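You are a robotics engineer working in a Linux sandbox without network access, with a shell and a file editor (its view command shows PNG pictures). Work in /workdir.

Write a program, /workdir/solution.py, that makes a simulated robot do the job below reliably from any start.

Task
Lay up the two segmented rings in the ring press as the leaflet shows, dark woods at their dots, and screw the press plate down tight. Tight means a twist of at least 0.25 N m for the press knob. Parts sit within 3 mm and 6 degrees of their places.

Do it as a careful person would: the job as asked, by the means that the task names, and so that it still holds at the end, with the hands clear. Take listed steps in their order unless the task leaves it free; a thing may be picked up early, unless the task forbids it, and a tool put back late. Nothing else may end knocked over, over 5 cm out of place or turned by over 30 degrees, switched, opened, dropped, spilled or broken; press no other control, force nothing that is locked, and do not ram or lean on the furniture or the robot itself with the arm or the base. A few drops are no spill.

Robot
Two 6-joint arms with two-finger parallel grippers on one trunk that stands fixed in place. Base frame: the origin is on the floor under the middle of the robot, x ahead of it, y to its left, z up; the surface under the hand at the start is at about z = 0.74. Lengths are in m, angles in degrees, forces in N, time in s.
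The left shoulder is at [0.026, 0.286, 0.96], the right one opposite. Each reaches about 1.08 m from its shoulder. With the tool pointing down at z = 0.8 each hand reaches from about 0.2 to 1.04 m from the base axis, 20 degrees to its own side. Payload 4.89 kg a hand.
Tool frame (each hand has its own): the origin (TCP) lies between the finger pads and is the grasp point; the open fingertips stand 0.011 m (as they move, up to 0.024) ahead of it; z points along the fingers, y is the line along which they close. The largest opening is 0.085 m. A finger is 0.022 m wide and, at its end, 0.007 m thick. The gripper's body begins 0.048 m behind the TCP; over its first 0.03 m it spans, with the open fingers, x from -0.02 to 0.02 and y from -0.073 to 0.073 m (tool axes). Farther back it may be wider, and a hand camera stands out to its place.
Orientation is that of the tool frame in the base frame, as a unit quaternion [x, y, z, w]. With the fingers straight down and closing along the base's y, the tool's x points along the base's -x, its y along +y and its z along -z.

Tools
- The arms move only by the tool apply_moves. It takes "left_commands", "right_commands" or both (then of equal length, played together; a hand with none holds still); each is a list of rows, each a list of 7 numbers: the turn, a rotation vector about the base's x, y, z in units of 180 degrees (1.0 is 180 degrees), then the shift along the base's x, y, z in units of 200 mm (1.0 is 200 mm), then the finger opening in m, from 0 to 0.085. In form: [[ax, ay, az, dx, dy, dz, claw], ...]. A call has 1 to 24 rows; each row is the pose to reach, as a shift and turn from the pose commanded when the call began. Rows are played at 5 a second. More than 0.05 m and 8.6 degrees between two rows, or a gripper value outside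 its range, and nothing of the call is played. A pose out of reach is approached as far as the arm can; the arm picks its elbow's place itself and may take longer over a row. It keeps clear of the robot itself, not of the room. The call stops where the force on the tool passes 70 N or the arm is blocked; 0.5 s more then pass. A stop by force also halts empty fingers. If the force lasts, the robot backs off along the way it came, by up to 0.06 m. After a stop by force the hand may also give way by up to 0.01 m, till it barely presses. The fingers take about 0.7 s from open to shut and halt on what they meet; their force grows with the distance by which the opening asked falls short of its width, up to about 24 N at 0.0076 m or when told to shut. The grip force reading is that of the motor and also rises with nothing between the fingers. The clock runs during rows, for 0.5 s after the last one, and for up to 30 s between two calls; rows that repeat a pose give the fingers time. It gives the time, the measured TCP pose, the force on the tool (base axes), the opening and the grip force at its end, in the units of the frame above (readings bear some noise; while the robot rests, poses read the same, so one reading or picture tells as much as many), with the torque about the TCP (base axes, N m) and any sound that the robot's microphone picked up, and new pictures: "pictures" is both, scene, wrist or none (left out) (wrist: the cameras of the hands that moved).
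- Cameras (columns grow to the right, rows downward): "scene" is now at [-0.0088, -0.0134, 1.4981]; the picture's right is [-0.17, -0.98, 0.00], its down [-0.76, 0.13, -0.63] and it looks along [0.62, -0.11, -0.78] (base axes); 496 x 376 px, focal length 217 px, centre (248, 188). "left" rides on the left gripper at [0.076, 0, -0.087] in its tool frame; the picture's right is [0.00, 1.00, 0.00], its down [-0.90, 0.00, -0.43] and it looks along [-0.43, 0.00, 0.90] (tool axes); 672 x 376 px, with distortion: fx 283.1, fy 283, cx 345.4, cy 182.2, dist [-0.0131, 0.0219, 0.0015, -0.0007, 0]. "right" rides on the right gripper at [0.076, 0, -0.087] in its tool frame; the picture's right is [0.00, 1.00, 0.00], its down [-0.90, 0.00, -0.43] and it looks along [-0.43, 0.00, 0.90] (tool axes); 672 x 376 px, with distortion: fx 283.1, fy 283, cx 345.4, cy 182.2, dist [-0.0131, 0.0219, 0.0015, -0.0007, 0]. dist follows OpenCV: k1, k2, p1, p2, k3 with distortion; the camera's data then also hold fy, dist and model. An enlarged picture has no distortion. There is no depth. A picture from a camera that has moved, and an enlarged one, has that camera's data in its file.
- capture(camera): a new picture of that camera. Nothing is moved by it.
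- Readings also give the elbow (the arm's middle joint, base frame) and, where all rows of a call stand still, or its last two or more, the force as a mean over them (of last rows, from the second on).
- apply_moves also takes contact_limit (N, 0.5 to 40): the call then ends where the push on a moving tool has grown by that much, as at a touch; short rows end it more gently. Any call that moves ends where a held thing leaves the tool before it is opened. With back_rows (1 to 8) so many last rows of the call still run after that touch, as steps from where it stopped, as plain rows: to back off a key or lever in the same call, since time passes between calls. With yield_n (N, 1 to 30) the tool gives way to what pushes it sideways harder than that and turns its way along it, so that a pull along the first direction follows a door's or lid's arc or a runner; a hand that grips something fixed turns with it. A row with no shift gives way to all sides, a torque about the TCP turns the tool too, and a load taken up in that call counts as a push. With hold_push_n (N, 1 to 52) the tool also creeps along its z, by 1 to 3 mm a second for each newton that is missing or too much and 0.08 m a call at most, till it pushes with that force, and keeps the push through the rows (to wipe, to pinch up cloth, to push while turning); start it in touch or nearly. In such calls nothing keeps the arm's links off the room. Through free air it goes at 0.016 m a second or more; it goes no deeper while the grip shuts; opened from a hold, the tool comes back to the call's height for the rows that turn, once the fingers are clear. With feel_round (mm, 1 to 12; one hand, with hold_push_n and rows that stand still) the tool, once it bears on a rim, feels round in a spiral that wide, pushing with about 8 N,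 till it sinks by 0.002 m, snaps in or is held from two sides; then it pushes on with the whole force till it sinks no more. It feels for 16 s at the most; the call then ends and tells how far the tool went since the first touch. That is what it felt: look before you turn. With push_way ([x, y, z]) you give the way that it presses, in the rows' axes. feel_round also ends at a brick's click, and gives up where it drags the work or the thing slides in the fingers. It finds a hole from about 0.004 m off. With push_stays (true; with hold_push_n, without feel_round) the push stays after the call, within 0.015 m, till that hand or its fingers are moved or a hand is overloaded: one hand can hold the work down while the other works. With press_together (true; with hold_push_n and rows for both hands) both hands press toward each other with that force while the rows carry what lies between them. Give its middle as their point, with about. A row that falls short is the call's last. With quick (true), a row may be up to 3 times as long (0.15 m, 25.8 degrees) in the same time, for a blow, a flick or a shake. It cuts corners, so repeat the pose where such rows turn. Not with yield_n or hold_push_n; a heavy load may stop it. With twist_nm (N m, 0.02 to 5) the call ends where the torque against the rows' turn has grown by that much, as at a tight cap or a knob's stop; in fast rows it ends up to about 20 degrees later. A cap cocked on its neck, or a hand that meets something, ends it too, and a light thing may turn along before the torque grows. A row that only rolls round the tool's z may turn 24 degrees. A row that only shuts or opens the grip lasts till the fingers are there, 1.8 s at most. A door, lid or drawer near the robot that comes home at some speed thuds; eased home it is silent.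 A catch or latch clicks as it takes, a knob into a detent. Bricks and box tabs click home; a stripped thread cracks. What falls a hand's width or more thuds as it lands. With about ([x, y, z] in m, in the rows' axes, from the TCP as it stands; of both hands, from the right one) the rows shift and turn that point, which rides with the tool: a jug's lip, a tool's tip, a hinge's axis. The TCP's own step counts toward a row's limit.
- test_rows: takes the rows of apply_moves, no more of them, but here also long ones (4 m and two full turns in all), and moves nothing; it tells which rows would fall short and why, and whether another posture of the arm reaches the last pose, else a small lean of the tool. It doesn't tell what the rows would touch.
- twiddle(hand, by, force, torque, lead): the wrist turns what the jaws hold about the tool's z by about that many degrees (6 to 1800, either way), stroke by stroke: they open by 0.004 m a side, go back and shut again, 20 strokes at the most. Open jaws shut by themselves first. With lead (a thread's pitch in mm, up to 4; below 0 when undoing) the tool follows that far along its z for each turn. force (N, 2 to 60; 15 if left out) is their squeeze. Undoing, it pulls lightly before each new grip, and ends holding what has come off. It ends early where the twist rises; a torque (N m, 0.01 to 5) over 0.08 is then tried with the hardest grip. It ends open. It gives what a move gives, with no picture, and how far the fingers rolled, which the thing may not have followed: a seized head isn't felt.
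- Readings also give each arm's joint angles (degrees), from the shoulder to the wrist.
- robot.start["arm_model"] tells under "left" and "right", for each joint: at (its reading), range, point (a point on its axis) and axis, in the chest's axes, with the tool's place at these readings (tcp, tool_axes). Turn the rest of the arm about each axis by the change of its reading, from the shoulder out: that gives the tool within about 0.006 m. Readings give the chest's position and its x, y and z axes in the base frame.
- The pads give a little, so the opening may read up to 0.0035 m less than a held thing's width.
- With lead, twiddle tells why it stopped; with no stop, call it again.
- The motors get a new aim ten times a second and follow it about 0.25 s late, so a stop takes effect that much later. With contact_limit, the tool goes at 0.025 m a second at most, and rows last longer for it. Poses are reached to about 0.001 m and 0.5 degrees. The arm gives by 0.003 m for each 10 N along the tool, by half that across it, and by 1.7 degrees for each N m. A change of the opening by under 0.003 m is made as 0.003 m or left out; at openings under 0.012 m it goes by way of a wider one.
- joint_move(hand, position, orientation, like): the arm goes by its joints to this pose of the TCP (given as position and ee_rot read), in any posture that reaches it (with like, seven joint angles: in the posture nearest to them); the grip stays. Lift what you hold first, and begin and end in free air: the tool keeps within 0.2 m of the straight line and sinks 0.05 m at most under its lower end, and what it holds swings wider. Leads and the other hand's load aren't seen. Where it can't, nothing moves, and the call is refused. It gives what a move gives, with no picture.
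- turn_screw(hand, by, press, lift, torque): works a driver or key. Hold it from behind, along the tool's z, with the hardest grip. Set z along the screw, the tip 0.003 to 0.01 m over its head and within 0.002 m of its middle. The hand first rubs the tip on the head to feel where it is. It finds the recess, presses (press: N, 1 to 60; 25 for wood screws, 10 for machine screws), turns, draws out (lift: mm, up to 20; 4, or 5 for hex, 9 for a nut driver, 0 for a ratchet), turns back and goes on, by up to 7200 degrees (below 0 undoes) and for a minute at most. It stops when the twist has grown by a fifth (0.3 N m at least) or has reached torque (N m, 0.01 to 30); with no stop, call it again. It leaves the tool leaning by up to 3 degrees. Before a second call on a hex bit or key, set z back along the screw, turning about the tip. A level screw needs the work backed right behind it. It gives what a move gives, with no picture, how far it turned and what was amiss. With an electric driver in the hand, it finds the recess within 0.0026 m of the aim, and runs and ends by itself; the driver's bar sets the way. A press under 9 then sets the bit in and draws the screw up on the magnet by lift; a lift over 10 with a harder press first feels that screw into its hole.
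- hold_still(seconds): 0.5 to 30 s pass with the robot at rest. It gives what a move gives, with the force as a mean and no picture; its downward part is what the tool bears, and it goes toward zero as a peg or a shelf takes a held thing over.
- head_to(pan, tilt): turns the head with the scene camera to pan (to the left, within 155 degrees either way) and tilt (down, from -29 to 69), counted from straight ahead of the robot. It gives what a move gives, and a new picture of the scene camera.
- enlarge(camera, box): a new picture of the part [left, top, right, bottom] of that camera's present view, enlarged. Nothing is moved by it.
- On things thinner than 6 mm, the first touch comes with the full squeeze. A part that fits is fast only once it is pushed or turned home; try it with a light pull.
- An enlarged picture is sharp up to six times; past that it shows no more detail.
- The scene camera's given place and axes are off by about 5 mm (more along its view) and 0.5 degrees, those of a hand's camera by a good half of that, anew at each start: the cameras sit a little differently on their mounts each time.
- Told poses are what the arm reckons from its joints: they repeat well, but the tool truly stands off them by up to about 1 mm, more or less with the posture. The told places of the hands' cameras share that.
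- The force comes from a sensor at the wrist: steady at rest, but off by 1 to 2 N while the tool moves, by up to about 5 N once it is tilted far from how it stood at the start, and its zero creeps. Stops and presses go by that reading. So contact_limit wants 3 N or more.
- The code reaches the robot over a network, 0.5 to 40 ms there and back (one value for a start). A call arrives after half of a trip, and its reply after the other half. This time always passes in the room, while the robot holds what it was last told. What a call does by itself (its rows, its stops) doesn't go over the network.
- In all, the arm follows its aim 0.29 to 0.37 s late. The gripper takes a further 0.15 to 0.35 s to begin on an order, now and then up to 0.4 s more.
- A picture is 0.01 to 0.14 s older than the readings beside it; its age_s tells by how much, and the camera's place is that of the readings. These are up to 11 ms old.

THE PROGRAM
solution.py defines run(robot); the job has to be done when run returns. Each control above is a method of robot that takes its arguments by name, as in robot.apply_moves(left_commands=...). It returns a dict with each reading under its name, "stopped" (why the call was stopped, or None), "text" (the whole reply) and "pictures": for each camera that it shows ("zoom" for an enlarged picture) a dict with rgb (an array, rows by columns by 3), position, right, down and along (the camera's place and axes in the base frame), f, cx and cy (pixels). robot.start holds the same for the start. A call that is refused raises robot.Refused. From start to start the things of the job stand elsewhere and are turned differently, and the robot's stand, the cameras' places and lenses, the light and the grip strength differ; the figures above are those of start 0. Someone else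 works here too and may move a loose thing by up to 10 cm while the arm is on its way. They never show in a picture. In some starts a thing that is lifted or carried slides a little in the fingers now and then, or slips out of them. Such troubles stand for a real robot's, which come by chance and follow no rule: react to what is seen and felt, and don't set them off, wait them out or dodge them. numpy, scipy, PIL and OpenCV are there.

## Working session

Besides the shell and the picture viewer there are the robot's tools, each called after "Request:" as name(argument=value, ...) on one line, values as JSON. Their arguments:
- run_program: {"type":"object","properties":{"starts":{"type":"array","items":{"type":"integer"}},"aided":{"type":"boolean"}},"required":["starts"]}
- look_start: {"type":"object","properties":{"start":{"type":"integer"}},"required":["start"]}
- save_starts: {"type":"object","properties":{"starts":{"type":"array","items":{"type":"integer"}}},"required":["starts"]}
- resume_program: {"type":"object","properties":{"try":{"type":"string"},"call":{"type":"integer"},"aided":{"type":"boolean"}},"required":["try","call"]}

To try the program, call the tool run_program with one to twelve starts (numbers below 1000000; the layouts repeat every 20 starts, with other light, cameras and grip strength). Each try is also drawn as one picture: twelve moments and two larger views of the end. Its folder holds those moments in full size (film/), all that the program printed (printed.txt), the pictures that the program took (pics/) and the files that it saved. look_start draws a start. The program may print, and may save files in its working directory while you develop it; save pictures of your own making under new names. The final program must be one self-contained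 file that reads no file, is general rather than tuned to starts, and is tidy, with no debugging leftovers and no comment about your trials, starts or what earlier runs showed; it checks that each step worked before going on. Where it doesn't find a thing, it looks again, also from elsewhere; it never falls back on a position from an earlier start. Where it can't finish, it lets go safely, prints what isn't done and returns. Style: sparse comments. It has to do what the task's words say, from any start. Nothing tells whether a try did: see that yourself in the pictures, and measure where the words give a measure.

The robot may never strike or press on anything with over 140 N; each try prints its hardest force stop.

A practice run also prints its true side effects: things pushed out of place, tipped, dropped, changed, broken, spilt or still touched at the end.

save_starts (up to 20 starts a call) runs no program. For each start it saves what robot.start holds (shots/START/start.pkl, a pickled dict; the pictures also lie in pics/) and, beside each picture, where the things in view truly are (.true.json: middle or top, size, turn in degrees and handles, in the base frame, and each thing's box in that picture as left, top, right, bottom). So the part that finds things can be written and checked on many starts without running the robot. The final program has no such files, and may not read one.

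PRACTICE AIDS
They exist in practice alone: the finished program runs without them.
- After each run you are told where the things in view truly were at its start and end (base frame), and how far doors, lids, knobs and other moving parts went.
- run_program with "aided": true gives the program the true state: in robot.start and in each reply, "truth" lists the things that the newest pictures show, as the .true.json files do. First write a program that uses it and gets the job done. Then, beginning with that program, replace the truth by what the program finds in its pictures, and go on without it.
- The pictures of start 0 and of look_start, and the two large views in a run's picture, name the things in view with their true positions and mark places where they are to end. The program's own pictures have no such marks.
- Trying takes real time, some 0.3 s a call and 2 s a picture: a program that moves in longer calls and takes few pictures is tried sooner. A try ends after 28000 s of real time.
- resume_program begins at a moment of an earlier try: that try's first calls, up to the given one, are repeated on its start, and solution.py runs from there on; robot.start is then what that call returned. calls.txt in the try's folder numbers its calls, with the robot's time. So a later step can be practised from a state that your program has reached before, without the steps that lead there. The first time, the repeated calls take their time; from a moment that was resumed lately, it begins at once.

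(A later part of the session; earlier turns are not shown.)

```bash
cd /workdir && ls src dev && wc -l src/*.py && cat src/10_head.py src/30_shot.py src/40_parts.py
```

```text
dev:
base.py
base2.py
col.py
col2.py
ed.py
ev.sh
geo.py
hooks.py
lay.py
m1.py
m2.py
m3.py
m4.py
mont.py
pic.py
pressxy.npy
sum.sh
t_bare.py
t_cal.py
t_chart.py
t_det.py
t_loc.py
t_plan.py
t_survey.py
wrap.py
x1.npy
x2.npy
x_drop.py
x_knob.py
x_resume.py

src:
10_head.py
20_arm.py
30_shot.py
40_parts.py
50_bench.py
60_plan.py
70_job.py
   86 src/10_head.py
  203 src/20_arm.py
  214 src/30_shot.py
  272 src/40_parts.py
  204 src/50_bench.py
  206 src/60_plan.py
  428 src/70_job.py
 1613 total
"""Lay up two segmented rings in the ring press and screw the press plate down."""
import itertools
from dataclasses import dataclass, field
from functools import cached_property, lru_cache

import cv2
import numpy as np
from scipy.optimize import least_squares, linear_sum_assignment
from scipy.spatial import ConvexHull, distance
from scipy.spatial.transform import Rotation as Rot

UP = np.array([0.0, 0.0, 1.0])
TABLE_GUESS = 0.74

# Sizes of the press and the parts, in m.
BASE_HALF, BASE_H = 0.100, 0.018
FENCE_IN, FENCE_TOP_IN, FENCE_OUT, FENCE_H = 0.063, 0.0644, 0.070, 0.006
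DOT_R, BROWN_DOT_AT, PURPLE_DOT_AT = 0.007, 0.0833, 0.0883
ROD_R, ROD_H, PITCH_MM = 0.004, 0.087, 1.25
SEG_W, SEG_H = 0.026, 0.020
SEG_LENGTH = {"walnut": 0.051, "maple": 0.051, "purpleheart": 0.056, "cherry": 0.056}
PLATE_R, PLATE_H, HUB_R, HUB_TOP = 0.070, 0.012, 0.018, 0.030
WASHER_R, WASHER_H, BORE_R = 0.014, 0.008, 0.0044
KNOB_R, KNOB_LOBE, KNOB_ACROSS, KNOB_H = 0.021, 0.0018, 0.0415, 0.0265
NECK_R, NECK_H = 0.011, 0.0155
HEIGHT = {**dict.fromkeys(SEG_LENGTH, SEG_H), "plate": HUB_TOP, "washer": WASHER_H, "knob": KNOB_H}

# wood: (ring, angle of its first place from a brown dot, radius of a segment's middle)
LAYUP = {
    "walnut": (0, 0.0, 0.0493),
    "maple": (0, 45.0, 0.0493),
    "purpleheart": (1, 22.5, 0.0555),
    "cherry": (1, 67.5, 0.0555),
}


class Setback(Exception):
    """A step did not work, but may be tried again."""


class Trouble(Exception):
    """The job cannot go on."""


def rot_z(degrees):
    c, s = np.cos(np.radians(degrees)), np.sin(np.radians(degrees))
    return np.array([[c, -s, 0], [s, c, 0], [0, 0, 1]])


def rot_y(degrees):
    c, s = np.cos(np.radians(degrees)), np.sin(np.radians(degrees))
    return np.array([[c, 0, s], [0, 1, 0], [-s, 0, c]])


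def rot_x(degrees):
    c, s = np.cos(np.radians(degrees)), np.sin(np.radians(degrees))
    return np.array([[1, 0, 0], [0, c, -s], [0, s, c]])


def heading(degrees):
    return rot_z(degrees)[:, 0]


def bearing(v):
    return np.degrees(np.arctan2(v[1], v[0]))


def wrap(degrees, period=360.0):
    return (degrees + period / 2) % period - period / 2


def flat_distance(a, b):
    return np.hypot(a[0] - b[0], a[1] - b[1])


def ring_of(radius, count, start=0.0):
    a = np.radians(start) + np.arange(count) * 2 * np.pi / count
    return np.c_[radius * np.cos(a), radius * np.sin(a), np.zeros(count)]


def box(x, y, z):
    return np.array(list(itertools.product(x, y, z)))


def prism(outline, low, high):
    return np.vstack([outline + low * UP, outline + high * UP])

# ---------------------------------------------------------------- pictures

class Shot:
    """A picture with its camera; mount is the camera's error on its bracket (shift, turn)."""

    def __init__(self, picture, mount=np.zeros(6)):
        self.rgb = cv2.GaussianBlur(np.asarray(picture["rgb"], np.float32), (0, 0), 0.8)
        self.size = np.array(self.rgb.shape[1::-1])
        self.focal = np.array([picture["f"], picture.get("fy", picture["f"])])
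        self.centre = np.array([picture["cx"], picture["cy"]]) - 0.5
        self.distortion = picture.get("dist")
        self.told_at = np.array(picture["position"])
        self.told_axes = Rot.from_matrix(np.c_[picture["right"], picture["down"], picture["along"]]).as_matrix()
        self.covered = np.zeros(self.rgb.shape[:2], np.uint8)
        self.remount(mount)

    def remount(self, mount):
        self.at = self.told_at + self.told_axes @ mount[:3]
        self.axes = self.told_axes @ Rot.from_rotvec(mount[3:]).as_matrix()

    def project(self, points):
        local = (points - self.at) @ self.axes
        xy = np.clip(local[..., :2] / np.maximum(local[..., 2:], 0.01), -4, 4)
        if self.distortion is not None:
            k1, k2, p1, p2, k3 = self.distortion
            x, y = xy[..., 0], xy[..., 1]
            r = np.minimum(x * x + y * y, 2.5)
            gain = 1 + r * (k1 + r * (k2 + r * k3))
            xy = np.stack([x * gain + 2 * p1 * x * y + p2 * (r + 2 * x * x),
                           y * gain + 2 * p2 * x * y + p1 * (r + 2 * y * y)], -1)
        return xy * self.focal + self.centre

    def on_level(self, uv, z):
        """About where a pixel's ray meets the level z; the lens's distortion is left out."""
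        ray = self.axes @ np.append((uv - self.centre) / self.focal, 1)
        return self.at + ray * (z - self.at[2]) / min(ray[2], -0.05)

    def pixels_per_metre(self, point):
        return self.focal[0] / max((point - self.at) @ self.axes[:, 2], 0.02)

    def stencil(self, solids, margin=0.0):
        mask = np.zeros_like(self.covered)
        for solid in solids:
            hull = cv2.convexHull(np.round(self.project(solid) * 8).astype(np.int32))
            cv2.fillConvexPoly(mask, hull, 1, shift=3)
            if margin:
                width = int(2 * margin * self.pixels_per_metre(solid.mean(0))) + 1
                cv2.polylines(mask, [hull], True, 1, width, shift=3)
        return mask

    def cover(self, solids, margin):
        self.covered |= self.stencil(solids, margin)

    def sample(self, image, uv):
        flat = uv.reshape(-1, uv.shape[-2], 2).astype(np.float32)
        values = cv2.remap(image, flat[..., 0], flat[..., 1], cv2.INTER_LINEAR, borderMode=cv2.BORDER_REPLICATE)
        return values.reshape(uv.shape[:-1] + image.shape[2:])

    def sees(self, uv, mask=None):
        inside = ((uv > 2) & (uv < self.size - 3)).all(-1)
        covered = self.covered if mask is None else self.covered | mask
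        return inside & (self.sample(covered, uv) == 0)

    def tones(self, table_points):
        """Redness, yellowness and lightness of each pixel, counted from those of the grey table."""
        log = np.log(self.rgb + 4)
        tones = np.dstack([log[..., 0] - log[..., 1], log[..., 1] - log[..., 2], log.mean(2)])
        uv = self.project(table_points)
        seen = self.sample(tones, uv)[self.sees(uv)]
        grey = np.array([0.01, 0.03, np.median(tones[..., 2])])
        for spread in (0.16, 0.10, 0.06):
            near = seen[np.linalg.norm(seen[:, :2] - grey[:2], axis=1) < spread]
            if len(near) > 10:
                grey = np.median(near, 0)
        return tones - grey.astype(np.float32)

    def nearest_edges(self, uv, normals, reach):
        """Offsets along the normals to the clearest edges within reach pixels, and their contrast."""
        along = np.arange(-reach - 1.5, reach + 1.51, 0.5)
        profile = self.sample(np.sqrt(self.rgb), uv[:, None] + normals[:, None] * along[:, None])
        contrast = np.linalg.norm(profile[:, 4:] - profile[:, :-4], axis=2)
        along = along[2:-2]
        middle = contrast[:, 1:-1]
        peaks = (middle >= contrast[:, :-2]) & (middle >= contrast[:, 2:])
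        best = (peaks * np.sqrt(middle) * np.exp(-(along[1:-1] / reach) ** 2)).argmax(1)
        rows = np.arange(len(uv))
        before, top, after = (contrast[rows, best + k] for k in range(3))
        fine = np.clip(0.5 * (before - after) / (before - 2 * top + after - 1e-6), -1, 1)
        return along[best + 1] + 0.5 * fine, top * peaks[rows, best]


def table_grid(middle, half_x, half_y, z, cell):
    x, y = np.meshgrid(np.arange(-half_x, half_x, cell), np.arange(-half_y, half_y, cell), indexing="ij")
    return np.dstack([x + middle[0], y + middle[1], np.full_like(x, z)])


def circle_edges(middle, radius, count=20):
    """Edges are arrays of points, each with a second point a little way along the edge."""
    return np.stack([ring_of(radius, count), ring_of(radius, count, 1.0)], 1) + middle


def line_edges(a, b, count=8):
    shares = np.linspace(0.1, 0.9, count)[:, None, None] + np.array([[0.0], [0.01]])
    return a + shares * (b - a)


def fit_edges(views, start, spread, reaches):
    """Fit parameters so that model edges fall on picture edges.

    views: (shot, mask, edges) each, with edges(parameters) giving the model's edges for that shot.
    spread: how far each parameter may be expected from its start. reaches: search widths in pixels.
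    Returns the parameters and, for each view, which edge points were seen and which were met.
    """
    start, spread = np.array(start, float), np.array(spread, float)
    x = start.copy()
    for reach in reaches:
        slopes, gaps, weights, report = [], [], [], []
        for shot, mask, edges in views:
            trials = [shot.project(edges(x + nudge)[:, 0]) for nudge in np.diag(spread * 1e-2)]
            ends = shot.project(edges(x))
            uv, tangents = ends[:, 0], ends[:, 1] - ends[:, 0]
            normals = tangents[:, ::-1] * [1, -1] / (np.linalg.norm(tangents, axis=1, keepdims=True) + 1e-9)
            gap, contrast = shot.nearest_edges(uv, normals, reach)
            seen = shot.sees(uv, mask)
            slopes.append(np.array([((t - uv) * normals).sum(1) * 1e2 for t in trials]).T)
            gaps.append(gap)
            weights.append(seen * np.clip((contrast - 0.12) / 0.6, 0, 1))
            report.append((seen, seen & (contrast > 0.2) & (np.abs(gap) < 1.0)))
        slope, gap, weight = np.vstack(slopes), np.concatenate(gaps), np.concatenate(weights)
        step = np.zeros(len(x))
        for softness in (0.6, 0.3, 0.15, 0.15):
            w = weight / (1 + ((gap - slope @ step) / max(0.4, softness * reach)) ** 2)
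            step = np.linalg.solve(slope.T @ (slope * w[:, None]) + np.eye(len(x)),
                                   slope.T @ (w * gap) - (x - start) / spread)
        x += step * spread
    return x, report


# ---------------------------------------------------------------- the press

def octagon(apothem, yaw):
    return ring_of(apothem / np.cos(np.pi / 8), 8, yaw + 22.5)


def press_edges(x):
    """Edges of the dots and the fence; x is the middle of the base's top and the angle of a brown dot."""
    middle, yaw = x[:3], x[3]
    dots = np.vstack([ring_of(BROWN_DOT_AT, 4, yaw), ring_of(PURPLE_DOT_AT, 4, yaw + 22.5)]) + middle
    edges = [circle_edges(dot, DOT_R, 16) for dot in dots]
    for apothem in (FENCE_OUT, FENCE_TOP_IN):
        corners = octagon(apothem, yaw) + middle + FENCE_H * UP
        edges += [line_edges(corners[i - 1], corners[i], 6) for i in range(8)]
    return np.vstack(edges)


def spot_press(shot):
    """The best match of the empty press in a picture: its score and pose."""
    cell, z = 0.0025, TABLE_GUESS + BASE_H
    grid = table_grid((0.68, 0.0), 0.45, 0.55, z, cell)
    uv = shot.project(grid)
    tones = shot.sample(shot.tones(grid[::6, ::6]), uv) * shot.sees(uv)[..., None]
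    wood = (np.clip(tones[..., 1], -0.2, 0.35) * (tones[..., 2] > -0.35)).astype(np.float32)
    patch = table_grid((0, 0), 0.115, 0.115, 0.0, cell)
    best = (-1.0, None)
    for yaw in range(-45, 45, 3):
        local = patch @ rot_z(yaw)
        model = (np.abs(local).max(2) < BASE_HALF).astype(np.float32)
        apothem = (local @ ring_of(1, 8).T).max(2)
        model[(apothem > FENCE_IN) & (apothem < FENCE_OUT)] = 0.3
        for dot in np.vstack([ring_of(BROWN_DOT_AT, 4), ring_of(PURPLE_DOT_AT, 4, 22.5)]):
            model[np.linalg.norm(local - dot, axis=2) < DOT_R] = -0.3
        match = cv2.matchTemplate(wood, model, cv2.TM_CCOEFF_NORMED)
        match *= cv2.matchTemplate(wood, model, cv2.TM_CCOEFF) > 0.1 * model.var() * model.size
        i, j = np.unravel_index(match.argmax(), match.shape)
        if match[i, j] > best[0]:
            best = (match[i, j], np.append(grid[i, j] - patch[0, 0], yaw))
    return best


def fit_press(shot, guess, spread, reaches, mask=None):
    """The press's pose as this picture shows it, and the share of its visible edges that were met."""
    pose, [(seen, met)] = fit_edges([(shot, mask, press_edges)], guess, spread, reaches)
    return pose, met.sum() / max(seen.sum(), 40)


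def calibrate(close, far):
    """The press's pose and the camera's mounting error, from pictures at different turns and places of the hand."""
    sightings = []
    for shot in close:
        pose, score = fit_press(shot, spot_press(shot)[1], [0.01, 0.01, 0.005, 3], (10, 7, 5, 4, 3, 2, 2))
        if score > 0.7:
            sightings.append((shot, pose, shot.project(press_edges(pose)[::8, 0])))
    if len(sightings) < 3:
        return None, None, 0.0

    def edges_for(shot):
        def edges(x):
            shot.remount(x[4:])
            return press_edges(x[:4])
        return edges

    def misfit(x):
        gaps = [shot.project(edges_for(shot)(x)[::8, 0]) - uv for shot, _, uv in sightings]
        return np.append(gaps, x[4:] / spread[4:])

    spread = np.array([0.01, 0.01, 0.003, 3] + [0.003] * 3 + [0.005] * 3)
    x = least_squares(misfit, np.append(sightings[0][1], np.zeros(6)), x_scale=spread, loss="soft_l1").x
    for shots in (close, close + far):
        x, report = fit_edges([(shot, None, edges_for(shot)) for shot in shots], x, spread, (4, 3, 2, 2))
    for shot in close + far:
        shot.remount(x[4:])
    seen, met = (sum(entry[k].sum() for entry in report[:len(close)]) for k in (0, 1))
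    return x[:4], x[4:], met / max(seen, 200)

# ---------------------------------------------------------------- the parts

# Tones of lit, shaded and glossy faces, as Shot.tones counts them.
PALETTE = [
    ("table", 0, 0, 0.2), ("table", 0, 0, -0.2), ("table", 0.01, 0.01, -0.6), ("table", 0.02, 0.02, -1.1),
    ("walnut", 0.25, 0.21, -0.36), ("walnut", 0.19, 0.12, -0.86), ("walnut", 0.17, 0.13, -0.05),
    ("maple", 0.09, 0.22, 0.52), ("maple", 0.11, 0.21, -0.15),
    ("purpleheart", 0.50, -0.31, -0.22), ("purpleheart", 0.34, -0.21, -0.78), ("purpleheart", 0.28, -0.17, 0.0),
    ("cherry", 0.53, 0.40, -0.12), ("cherry", 0.46, 0.29, -0.63), ("cherry", 0.38, 0.27, 0.1),
    ("knob", 0.95, 0.11, -0.45), ("knob", 0.62, 0.06, -0.4),
    ("washer", 0.03, 0.07, 0.55),
    ("plate", 0.17, 0.34, 0.1), ("plate", 0.18, 0.32, -0.4),
]
KINDS = list(dict.fromkeys(entry[0] for entry in PALETTE))
LOOKALIKE = {"maple": "plate", "plate": "maple", "washer": "maple"}
SURE, UNKNOWN = 0.67, 0.4
FIT_M, FIT_DEGREES = 0.0025, 5.0


def name_pixels(tones):
    """The index in KINDS of what each pixel looks most like."""
    tones = cv2.GaussianBlur(tones, (0, 0), 0.8)
    distances = [(((tones - np.float32(entry[1:])) / np.float32([0.06, 0.06, 0.25])) ** 2).sum(2)
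                 for entry in PALETTE]
    return np.array([KINDS.index(entry[0]) for entry in PALETTE], np.uint8)[np.argmin(distances, 0)]


def trapezoid(wood):
    """A segment's outline; its x points to the long side."""
    long, half = SEG_LENGTH[wood] / 2, SEG_W / 2
    short = long - SEG_W * np.tan(np.pi / 8)
    return np.array([[half, -long, 0], [half, long, 0], [-half, short, 0], [-half, -short, 0]])


def star_edges():
    a = np.arange(0, 2 * np.pi, np.pi / 24)[:, None] + [0, 0.01]
    r = KNOB_R + KNOB_LOBE * np.cos(6 * a)
    return np.dstack([r * np.cos(a), r * np.sin(a), 0 * a])


@dataclass(eq=False)
class Part:
    """A loose part; at is the middle of its underside."""
    kind: str
    at: np.ndarray
    axes: np.ndarray = field(default_factory=lambda: np.eye(3))
    score: float = 0.0

    @staticmethod
    def about(kind, middle, axes, score=0.0):
        """The part with this middle; a segment or the washer is the same either way up."""
        if axes[2, 2] < 0 and kind not in ("plate", "knob"):
            axes = axes * [1, -1, -1]
        return Part(kind, middle - HEIGHT[kind] / 2 * axes[:, 2], axes, score)

    @property
    def yaw(self):
        return bearing(self.axes[:, 0])

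    @property
    def tilt(self):
        return np.degrees(np.arccos(np.clip(self.axes[2, 2], -1, 1)))

    @property
    def askew(self):
        return self.tilt > FIT_DEGREES

    @property
    def top(self):
        return np.vstack(self.solids())[:, 2].max()

    @property
    def middle(self):
        return self.to_base(HEIGHT[self.kind] / 2 * UP)

    def to_base(self, points):
        return points @ self.axes.T + self.at

    def moved(self, shift):
        return Part(self.kind, self.at + shift, self.axes, self.score)

    def within(self, hand):
        """The part as counted in the hand's frame."""
        return Part(self.kind, (self.at - hand.at) @ hand.axes, hand.axes.T @ self.axes, self.score)

    def held_by(self, hand):
        """A part that is counted in the hand's frame, in the base frame."""
        return Part(self.kind, hand.at + hand.axes @ self.at, hand.axes @ self.axes, self.score)

    def solids(self):
        if self.kind == "plate":
            own = [prism(ring_of(PLATE_R, 24), 0, PLATE_H), prism(ring_of(HUB_R, 12), PLATE_H, HUB_TOP)]
        elif self.kind == "washer":
            own = [prism(ring_of(WASHER_R, 16), 0, WASHER_H)]
        elif self.kind == "knob":
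            own = [prism(ring_of(KNOB_R + KNOB_LOBE / 2, 12), NECK_H, KNOB_H),
                   prism(ring_of(NECK_R, 12), 0, NECK_H)]
        else:
            own = [prism(trapezoid(self.kind), 0, SEG_H)]
        return [self.to_base(solid) for solid in own]

    @cached_property
    def obstacles(self):
        return [Solid(corners, 0.0) for corners in self.solids()]

    def edges(self, eye, top_only=False):
        """The part's edges that show from the eye, in its own frame."""
        eye = (eye - self.at) @ self.axes

        def near_side(edges):
            outward = np.cross(edges[:, 1] - edges[:, 0], UP)
            sight = eye - edges[:, 0]
            return edges[(outward * sight).sum(1) > 0.1 * np.linalg.norm(outward, axis=1) * np.linalg.norm(sight, axis=1)]

        def rims(outline, low, high):
            under, over = outline + low * UP, outline + high * UP
            return [under if eye[2] < low else near_side(under), over if eye[2] > high else near_side(over)]

        if self.kind == "plate":
            return np.vstack(rims(circle_edges(0, PLATE_R, 60), 0, PLATE_H)
                             + [circle_edges(HUB_TOP * UP, HUB_R, 30), circle_edges(HUB_TOP * UP, BORE_R, 10)])
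        if self.kind == "washer":
            return np.vstack(rims(circle_edges(0, WASHER_R, 36), 0.0008, WASHER_H - 0.0007)
                             + [circle_edges((WASHER_H - 0.0007) * (eye[2] > 0) * UP, BORE_R, 12)])
        if self.kind == "knob":
            return np.vstack(rims(star_edges(), NECK_H, KNOB_H) + [circle_edges(0, NECK_R, 16)] * bool(eye[2] < 0))
        corners = prism(trapezoid(self.kind), 0, SEG_H)
        faces = [(4, 5, 6, 7), (3, 2, 1, 0)] + [(i, (i + 1) % 4, (i + 1) % 4 + 4, i + 4) for i in range(4)]
        pairs = set()
        for face in faces[:1] if top_only else faces:
            a, b, c = corners[list(face[:3])]
            outward = np.cross(b - a, c - b)
            if top_only or outward @ (eye - a) > 0.06 * np.linalg.norm(outward) * np.linalg.norm(eye - a):
                pairs |= {tuple(sorted((face[i - 1], face[i]))) for i in range(4)}
        return np.vstack([line_edges(corners[i], corners[j], 4 if j - i == 4 else 10) for i, j in sorted(pairs)])

    def shifted(self, x):
        """The part moved by x[:3] and turned about its middle by the rotation vector x[3:], in degrees."""
        turn = Rot.from_rotvec(x[3:], degrees=True).as_matrix()
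        return Part.about(self.kind, self.middle + x[:3], turn @ self.axes, self.score)

    def fills(self, place):
        turn = wrap(self.yaw - place.yaw) if self.kind in LAYUP else 0
        return np.linalg.norm(self.middle - place.middle) < FIT_M and max(abs(turn), self.tilt) < FIT_DEGREES


def fit_part(views, guess, freedoms, reaches, top_only=False):
    """Fit a part to pictures, each with a mask of what hides it.

    Each row of freedoms is a likely change of its pose, as Part.shifted takes it.
    """
    def edges_for(shot):
        edges = part.edges(shot.at, top_only)
        return lambda v: guess.shifted(v @ freedoms).to_base(edges)

    freedoms = np.array(freedoms, float)
    part, x = guess, np.zeros(len(freedoms))
    for stage in (reaches[:-2], reaches[-2:]):
        x, report = fit_edges([(shot, mask, edges_for(shot)) for shot, mask in views], x, np.ones(len(x)), stage)
        part = guess.shifted(x @ freedoms)
    seen, met = (np.concatenate(column) for column in zip(*report))
    part.score = met.sum() / max(seen.sum(), 0.5 * len(seen))
    return part


def settle(views, guess, doubt, tilt=0, top_only=False):
    """Refine the pose of a part that may be off by about doubt; with no tilt it stays on its level."""
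    reach = max(3.0, doubt * views[0][0].pixels_per_metre(guess.at))
    reaches = (reach, 0.7 * reach, max(2.5, 0.4 * reach), 2, 2)
    freedoms = np.diag([doubt, doubt, doubt * bool(tilt), tilt, tilt, 8])
    return best_of(fit_part(views, guess.shifted(np.append([0, 0, 0], turn * guess.axes[:, 2])),
                            freedoms[freedoms.any(1)], reaches, top_only)
                   for turn in ((0, 20, -20) if guess.kind == "knob" else (0,)))


def best_of(parts):
    return max(parts, key=lambda part: part.score)


def outline_match(shot, names, kind, around, floor, ignore):
    """The pose near a point at which a part's silhouette best fills the pixels of its kind, and how well."""
    cell = 0.003 if kind == "plate" else 0.001 if kind == "washer" else 0.0015
    half = 32 * cell
    top = floor + HEIGHT[kind]
    grid = table_grid(around, half + 20 * cell, half + 20 * cell, top, cell)
    uv = shot.project(grid)
    alike = shot.sample((names == KINDS.index(kind)).astype(np.float32), uv)
    votes = ((2 * alike - 1) * shot.sees(uv, ignore)).astype(np.float32)
    best = (-1.0, None)
    for yaw in range(0, 360, 10) if kind in LAYUP else [0]:
        part = Part(kind, np.append(around[:2], floor), rot_z(yaw))
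        model = np.zeros((64, 64), np.uint8)
        for solid in part.solids():
            cast = shot.at + (solid - shot.at) * ((top - shot.at[2]) / (solid[:, 2:] - shot.at[2]))
            corners = ((cast[:, :2] - around[:2] + half) / cell)[:, ::-1]
            cv2.fillConvexPoly(model, cv2.convexHull(np.round(corners * 8).astype(np.int32)), 1, shift=3)
        halo = cv2.dilate(model, np.ones((7, 7), np.uint8)) - model
        weights = (0.6 * model / model.sum() - 0.4 * halo / halo.sum()).astype(np.float32)
        match = cv2.matchTemplate(votes, weights, cv2.TM_CCORR)
        i, j = np.unravel_index(match.argmax(), match.shape)
        if match[i, j] > best[0]:
            best = (match[i, j], Part(kind, np.append(grid[i + 32, j + 32, :2], floor), rot_z(yaw)))
    return best


def find_parts(shot, names, kind, floor, ignore):
    """All parts of a kind that lie flat on the level floor and show well enough in the picture."""
    mask = ((names == KINDS.index(kind)) & (shot.covered == 0) & (ignore == 0)).astype(np.uint8)
    mask = cv2.morphologyEx(mask, cv2.MORPH_OPEN, np.ones((3, 3), np.uint8))
    area = {"plate": 0.015, "washer": 0.00055, "knob": 0.0014}.get(kind, 0.0011)
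    found = []
    for _ in range(12):
        count, blobs, stats, centres = cv2.connectedComponentsWithStats(mask)
        spots = [shot.on_level(centre, floor + HEIGHT[kind]) for centre in centres[1:]]
        sizes = [stats[i + 1, cv2.CC_STAT_AREA] / shot.pixels_per_metre(spot) ** 2 / area for i, spot in enumerate(spots)]
        fitting = [i for i, size in enumerate(sizes) if 0.3 < size < (7 if kind in LAYUP else 3)]
        if not fitting:
            break
        i = max(fitting, key=sizes.__getitem__)
        match, part = outline_match(shot, names, kind, spots[i], floor, ignore | shot.stencil(
            [solid for other in found for solid in other.solids()]))
        if match > 0.55:
            part = settle([(shot, ignore)], part, 0.004)
        if match > 0.55 and part.score > 0.45:
            part.score = (part.score + match) / 2
            found.append(part)
            mask &= 1 - shot.stencil(part.solids(), 0.003)
        else:
            mask[blobs == i + 1] = 0
    return found


def silhouette_fits(shots, votes, kind, near, floor):
    """Poses in any attitude that put a part on the best-voted pixels of all the pictures, by a random search."""
    def support(points, blur):
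        total = 0
        for shot, vote in zip(shots, votes):
            uv = shot.project(points)
            soft = cv2.GaussianBlur(vote, (0, 0), blur * shot.pixels_per_metre(near))
            total += np.where(shot.sees(uv), shot.sample(soft, uv), UNKNOWN) / len(shots)
        return total

    chance = np.random.default_rng(0)
    corners = Part.about(kind, np.zeros(3), np.eye(3)).solids()
    own = 0.95 * (edge_points(corners, 0.02) if kind in LAYUP else np.vstack(corners))
    size = np.linalg.norm(own, axis=1).max()
    grid = np.vstack([table_grid(near, 0.13, 0.13, z, 0.004) for z in floor + np.arange(0.005, 0.11, 0.005)])
    spots = support(grid, size / 3) - np.linalg.norm((grid - near)[..., :2], axis=2)

    # A third of the seekers start level. Each one keeps the best of its tries, and the poorer ones drop out.
    tilts = chance.normal(0, 2, (1200, 3)) * (np.arange(1200) % 3 > 0)[:, None]
    turns = (Rot.from_rotvec(tilts) * Rot.from_rotvec(chance.uniform(0, 2 * np.pi, (1200, 1)) * UP)).as_matrix()
    middles = np.tile(grid.reshape(-1, 3)[spots.argmax()], (1200, 1))
    for spread in np.geomspace(1, 0.1, 12):
        count = 12 * len(turns)
        noise = chance.normal(0, spread, (count, 6)) * (np.arange(count) % 12 > 0)[:, None]
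        turns = Rot.from_rotvec(0.15 * noise[:, 3:]).as_matrix() @ np.repeat(turns, 12, 0)
        middles = np.repeat(middles, 12, 0) + size / 8 * noise[:, :3] * [1, 1, 2]
        points = own @ turns.swapaxes(1, 2)
        middles[:, 2] = np.maximum(middles[:, 2], floor - points[..., 2].min(1))
        merits = support(points + middles[:, None], 0.0005 + spread * size / 15).mean(1)
        best = np.arange(0, count, 12) + merits.reshape(-1, 12).argmax(1)
        best = best[np.argsort(-merits[best])[:int(0.75 * len(best))]]
        middles, turns, merits = middles[best], turns[best], merits[best]
    parts = []
    for pose in zip(middles, turns, merits):
        part = Part.about(kind, *pose)
        if all(distance.cdist(np.vstack(part.solids()), np.vstack(other.solids())).min(1).max() > size / 6
               for other in parts):
            parts.append(part)
    return parts[:10]
```

```bash
cd /workdir && cat src/50_bench.py && cat dev/t_loc.py
```

```text
# ---------------------------------------------------------------- the bench

ROOMY = 0.010
WORK_RADIUS = 0.52
UPRIGHT_H, BOARD_H, BOARD_SLOPE = 0.095, 0.29, 2.1


class Solid:
    """A convex obstacle and the berth that it is to be given."""

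    def __init__(self, corners, berth):
        self.corners = corners
        self.planes = np.unique(ConvexHull(corners).equations.round(6), axis=0) - [0, 0, 0, berth]
        self.low, self.high = corners.min(0) - ROOMY - berth, corners.max(0) + ROOMY + berth

    def gap(self, points):
        near = points[((points > self.low) & (points < self.high)).all(1)]
        return (near @ self.planes[:, :3].T + self.planes[:, 3]).max(1).min(initial=ROOMY)


def bare_pixels(shot, tones):
    """The wide, even, grey stretches of a picture."""
    tones = cv2.GaussianBlur(tones, (0, 0), 1.5)
    slope = np.hypot(*np.gradient(tones[..., 2]))
    even = (np.hypot(tones[..., 0], tones[..., 1]) < 0.07) & (slope < 0.025) & (shot.covered == 0)
    even = cv2.morphologyEx(even.astype(np.uint8), cv2.MORPH_OPEN, np.ones((5, 5), np.uint8))
    _, regions, stats, _ = cv2.connectedComponentsWithStats(even, connectivity=4)
    return even * (stats[:, cv2.CC_STAT_AREA] > 0.045 * even.size)[regions]


class Bench:
    """What is known of the press, the parts and everything else on the table."""
    CELL = 0.005

    def __init__(self, press):
        self.press, self.centre, self.table = press, press[:3], press[2] - BASE_H
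        square = box((-BASE_HALF, BASE_HALF), (-BASE_HALF, BASE_HALF), (-BASE_H, 0))
        inner, outer = octagon(FENCE_IN, press[3]), octagon(FENCE_OUT, press[3])
        self.base = Solid(square @ rot_z(press[3]).T + self.centre, 0.001)
        self.rod = Solid(prism(ring_of(ROD_R, 8), 0, ROD_H) + self.centre, 0.003)
        self.fence = [Solid(prism(np.vstack([inner[[i - 1, i]], outer[[i - 1, i]]]), 0, FENCE_H) + self.centre, 0.0)
                      for i in range(8)]
        self.places = [Part(wood, self.centre + radius * heading(angle) + ring * SEG_H * UP, rot_z(angle))
                       for wood, (ring, first, radius) in LAYUP.items()
                       for angle in press[3] + first + np.arange(0, 360, 90)]
        for kind, height in (("plate", 0), ("washer", HUB_TOP), ("knob", HUB_TOP + WASHER_H)):
            self.places.append(Part(kind, self.centre + (2 * SEG_H + height) * UP))
        self.laid = {}
        self.loose = []
        self.grid = table_grid(self.centre, 0.55, 0.70, self.table, self.CELL)
        self.bare, self.strange, self.pale = (np.zeros(self.grid.shape[:2], bool) for _ in range(3))
        self.clutter = np.zeros(self.grid.shape[:2], np.float32)
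        self.on_table = np.ones(self.grid.shape[:2], bool)

    def open_places(self):
        """The empty places of the first step that is not finished."""
        empty = [place for place in self.places if place not in self.laid]
        return [place for place in empty if place.kind == empty[0].kind]

    def parts(self):
        return self.loose + list(self.laid.values())

    def strays(self):
        """The loose parts that do not lie flat on the table, the highest first."""
        return sorted((part for part in self.loose if part.askew or part.at[2] > self.table + 0.002),
                      key=lambda part: -part.top)

    def forget(self, part):
        self.loose = [other for other in self.loose if other is not part]

    def cells(self, points):
        index = np.round((points[..., :2] - self.grid[0, 0, :2]) / self.CELL).astype(int)
        return tuple(np.moveaxis(np.clip(index, 0, np.subtract(self.bare.shape, 1)), -1, 0))

    def room(self, points, but=None):
        """The least gap between the points and anything on the table, ROOMY at most."""
        heights = self.clutter[self.cells(points)]
        gap = (points[:, 2] - self.table - heights).min(initial=ROOMY)
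        solids = [self.base, self.rod] + self.fence
        solids += [solid for part in self.parts() if part is not but for solid in part.obstacles]
        points = points[points[:, 2] < self.rod.high[2]]
        if len(points):
            low, high = points.min(0), points.max(0)
            lows, highs = np.array([(solid.low, solid.high) for solid in solids]).swapaxes(0, 1)
            for i in np.flatnonzero(((lows < high) & (highs > low)).all(1)):
                gap = min(gap, solids[i].gap(points))
        return gap

    def tones(self, shot):
        return shot.tones(self.grid[40:-40:3, 60:-60:3])

    def outline(self, shot, parts, margin):
        """The pixels that the press and these parts take up."""
        solids = [self.base.corners, self.rod.corners] + [solid for part in parts for solid in part.solids()]
        return shot.stencil(solids, margin)

    def hiding(self, shots, z):
        """Each picture with the pixels of what reaches above the level z."""
        solids = [self.base.corners, self.rod.corners] + [solid for part in self.parts() for solid in part.solids()]
        return [(shot, shot.stencil([solid for solid in solids if solid[:, 2].max() > z + 0.003], 0.001)) for shot in shots]

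    def offset(self, shot, also=()):
        """How far the press seems to stand from its charted place in this picture."""
        solids = [self.rod.corners] + [solid for part in [*self.parts(), *also] for solid in part.solids()]
        press, score = fit_press(shot, self.press, [0.002, 0.002, 0.0007, 0.3], (5, 4, 3, 2, 2), shot.stencil(solids, 0.002))
        return (press - self.press)[:3] * (score > 0.5)

    def observe(self, shot):
        """Bring the list of loose parts up to date. Returns those that this picture shows well."""
        names = name_pixels(self.tones(shot))
        press = self.outline(shot, [*self.laid.values(), *self.strays()], 0.002)
        kinds = dict.fromkeys(place.kind for place in self.places if place not in self.laid)
        found = [part for kind in kinds for part in find_parts(shot, names, kind, self.table, press)
                 if self.could_lie(part)]
        clear = [part for part in found if part.score > SURE]
        for old in list(self.loose):
            uv = shot.project(old.to_base(ring_of(0.009, 12) + HEIGHT[old.kind] * UP))
            vanished = shot.sees(uv, press).all() and (shot.sample(names, np.round(uv)) == 0).mean() > 0.8
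            if vanished or any(flat_distance(old.at, part.at) < 0.022 for part in clear):
                self.loose.remove(old)
        self.loose += clear
        self.loose += [part for part in found if all(flat_distance(old.at, part.at) > 0.03 for old in self.loose)]
        return clear

    def locate(self, shots, kind, near):
        """A part in any attitude round about a point, or None."""
        solids = [self.rod.corners] + [solid for part in self.parts() for solid in part.solids()]
        twins = [solid for part in self.parts() if part.kind == kind for solid in part.solids()]
        votes = []
        for shot in shots:
            names = name_pixels(self.tones(shot))
            similar = (names == KINDS.index(LOOKALIKE.get(kind, kind))) & (self.outline(shot, self.parts(), 0.002) == 0)
            vote = np.max([names == KINDS.index(kind), 0.8 * similar, 0.25 * shot.stencil(solids)], 0).astype(np.float32)
            vote[shot.stencil(twins + [self.base.corners] * (kind == "plate"), 0.002) > 0] *= UNKNOWN
            votes.append(vote)
        fits = []
        for guess in silhouette_fits(shots, votes, kind, near, self.table):
            part = settle(self.hiding(shots, guess.middle[2]), guess, 0.003, tilt=8)
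            gap = self.room(edge_points(part.solids(), 0.005))
            part.score = (part.score + guess.score) / 2 - 25 * max(0, abs(gap) - 0.003)
            fits.append(part)
        part = best_of(fits)
        return self.at_rest(part) if part.score > 0.55 and self.could_lie(part) else None

    def at_rest(self, part):
        """The part levelled if it nearly is; a round one that is not gets its y level."""
        if not part.askew:
            at = part.middle - HEIGHT[part.kind] / 2 * UP
            at[2] = self.table if at[2] < self.table + 0.003 else at[2]
            return Part(part.kind, at, rot_z(part.yaw), part.score)
        if part.kind not in LAYUP:
            return Part(part.kind, part.at, rot_z(bearing(part.axes[:, 2])) @ rot_y(part.tilt), part.score)
        return part

    def enter(self, part):
        """Count a part as laid if it fills an empty place, and else as loose."""
        for place in self.places:
            if place.kind == part.kind != "knob" and place not in self.laid and part.fills(place):
                self.laid[place] = part
                return
        self.loose.append(part)

    def could_lie(self, part):
        cell = self.cells(part.at)
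        return flat_distance(part.at, self.centre) < WORK_RADIUS and self.on_table[cell] and not self.clutter[cell]

    def chart(self, shots):
        """Map what else stands on the table: pale boards that lean back, and upright things."""
        for shot in shots:
            tones, uv = self.tones(shot), shot.project(self.grid)
            known = self.outline(shot, [part for part in self.parts() if part.score > SURE], 0.008)
            self.bare |= shot.sees(uv) & (shot.sample(bare_pixels(shot, tones), uv) > 0)
            seen, tone = shot.sees(uv, known), shot.sample(tones, uv)
            self.strange |= seen & (np.linalg.norm(tone * [1, 1, 0.2], axis=2) > 0.07)
            self.pale |= seen & (np.linalg.norm(tone[..., :2], axis=2) < 0.2) & (tone[..., 2] > -0.3)
        self.on_table = np.maximum.accumulate(self.bare, 0) & (self.bare.sum(0) * self.CELL > 0.15)
        footprints = np.zeros(self.bare.shape, np.uint8)
        for corners in [self.base.corners] + [solid for part in self.loose if part.score > SURE for solid in part.solids()]:
            cv2.fillConvexPoly(footprints, cv2.convexHull(np.int32(self.cells(corners)[::-1]).T.copy()), 1)
        other = self.strange & ~self.bare & self.on_table & (cv2.dilate(footprints, np.ones((5, 5))) == 0)
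        other = cv2.morphologyEx(other.astype(np.uint8), cv2.MORPH_OPEN, np.ones((5, 5), np.uint8))
        _, blobs, stats, _ = cv2.connectedComponentsWithStats(other)
        other = other * (stats[:, cv2.CC_STAT_AREA] * self.CELL ** 2 > 0.004)[blobs] > 0
        board = cv2.blur(np.float32(other & self.pale), (19, 19)) > 0.35 * cv2.blur(np.float32(other), (19, 19))
        heights = np.zeros_like(self.clutter)
        for i in range(1, len(heights)):
            before = heights[i - 1]
            rising = np.where(board[i], np.minimum(before + BOARD_SLOPE * self.CELL, BOARD_H), np.maximum(before, UPRIGHT_H))
            heights[i] = np.where(other[i], rising, before * ~self.bare[i] * (before > UPRIGHT_H + 0.005))
        self.clutter = cv2.dilate(heights, np.ones((3, 3)))
        self.loose = [part for part in self.loose if self.could_lie(part)]

    def free_spots(self, part):
        """Spots in front of the press with room all round for the part, the nearest first."""
        edge_distance = cv2.distanceTransform(np.uint8(self.on_table & (self.clutter == 0)), cv2.DIST_L2, 3) * self.CELL
        spots = self.grid[::4, ::4][edge_distance[::4, ::4] > 0.10]
        offset = spots - self.centre
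        spots = spots[(np.abs(offset[:, :2]).max(1) > BASE_HALF + 0.08) & (offset[:, 0] < 0) & (spots[:, 0] > 0.40)]
        for other in self.loose:
            berth = 0.125 if "plate" in (part.kind, other.kind) else 0.085
            spots = spots[np.linalg.norm((spots - other.at)[:, :2], axis=1) > berth * (other is not part)]
        return sorted(spots, key=lambda spot: flat_distance(spot, part.at) + 2 * abs(spot[1]))
import sys; sys.path[:0]=['/workdir','/workdir/dev']
import core as S, pickle, numpy as np, time, cv2, os
np.set_printoptions(precision=1,suppress=True,linewidth=170)
def load(f):
    d=pickle.load(open(f,'rb')); b=S.Bench(d['press'])
    b.loose=[S.Part(*p) for p in d['loose']]; b.laid={b.places[i]:S.Part(*p) for i,*p in d['laid']}
    shots=[]
    for s in d['shots']:
        o=S.Shot.__new__(S.Shot); o.__dict__=dict(s); o.rgb=o.rgb.astype(np.float32); shots.append(o)
    T=d['truth']; T=T['things'] if isinstance(T,dict) else T
    c=[t for t in T if d['kind'] in t['name'] and 'spacer' not in t['name'] and all(np.linalg.norm(p.middle-t['centre'])>0.012 for p in b.parts() if p.kind==d['kind'])]
    t=min(c,key=lambda t:np.linalg.norm(np.array(t['centre'])-d['near'])) if c else None
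    return b,shots,d['kind'],d['near'],t
def one(f):
    b,shots,kind,near,t=load(f); t0=time.process_time(); r=b.locate(shots,kind,near); dt=time.process_time()-t0
    tt=t and (t['tilt'] if kind in('knob','plate') else min(t['tilt'],180-t['tilt']))
    ok=(r is None)==(t is None) and (r is None or (np.linalg.norm(r.middle-t['centre'])<0.004 and abs(r.tilt-tt)<8))
    ims=[]
    for s in shots:
        c=s.project(np.array(t['centre']) if t else near); im=np.clip(s.rgb[:,:,::-1],0,255).astype(np.uint8); im=cv2.resize(im,None,fx=2,fy=2)
        if r:
            for u in s.project(r.to_base(r.edges(s.at)[:,0])): cv2.circle(im,tuple((u*2+.5).round().astype(int).tolist()),1,(0,255,0),-1)
        ims.append(cv2.getRectSubPix(im,(260,260),tuple((2*c).tolist())))
    while len(ims)<3: ims.append(0*ims[0])
    return ok,f"{'ok ' if ok else 'BAD'} {f[5:]} {kind} z {t and t['centre'][2]} tilt {tt} | "+(f"err {(r.middle-t['centre'])*1000 if t else '?'} tilt {r.tilt:.0f} s {r.score:.2f}" if r else 'None')+f' {dt:.1f}s',np.hstack(ims)
if __name__=='__main__':
    from multiprocessing import Pool
    cv2.setNumThreads(0)
    R=Pool(os.cpu_count()).map(one,sys.argv[1:]); bad=[r[2] for r in R if not r[0]][:10]
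    for r in R:
        if not r[0] or len(R)<12 or os.environ.get('V'): print(r[1])
    print(sum(r[0] for r in R),'of',len(R))
    if bad:
        if len(bad)%2: bad.append(0*bad[0])
        cv2.imwrite('/tmp/a.png',np.vstack([np.hstack(bad[i:i+2]) for i in range(0,len(bad),2)]))
```

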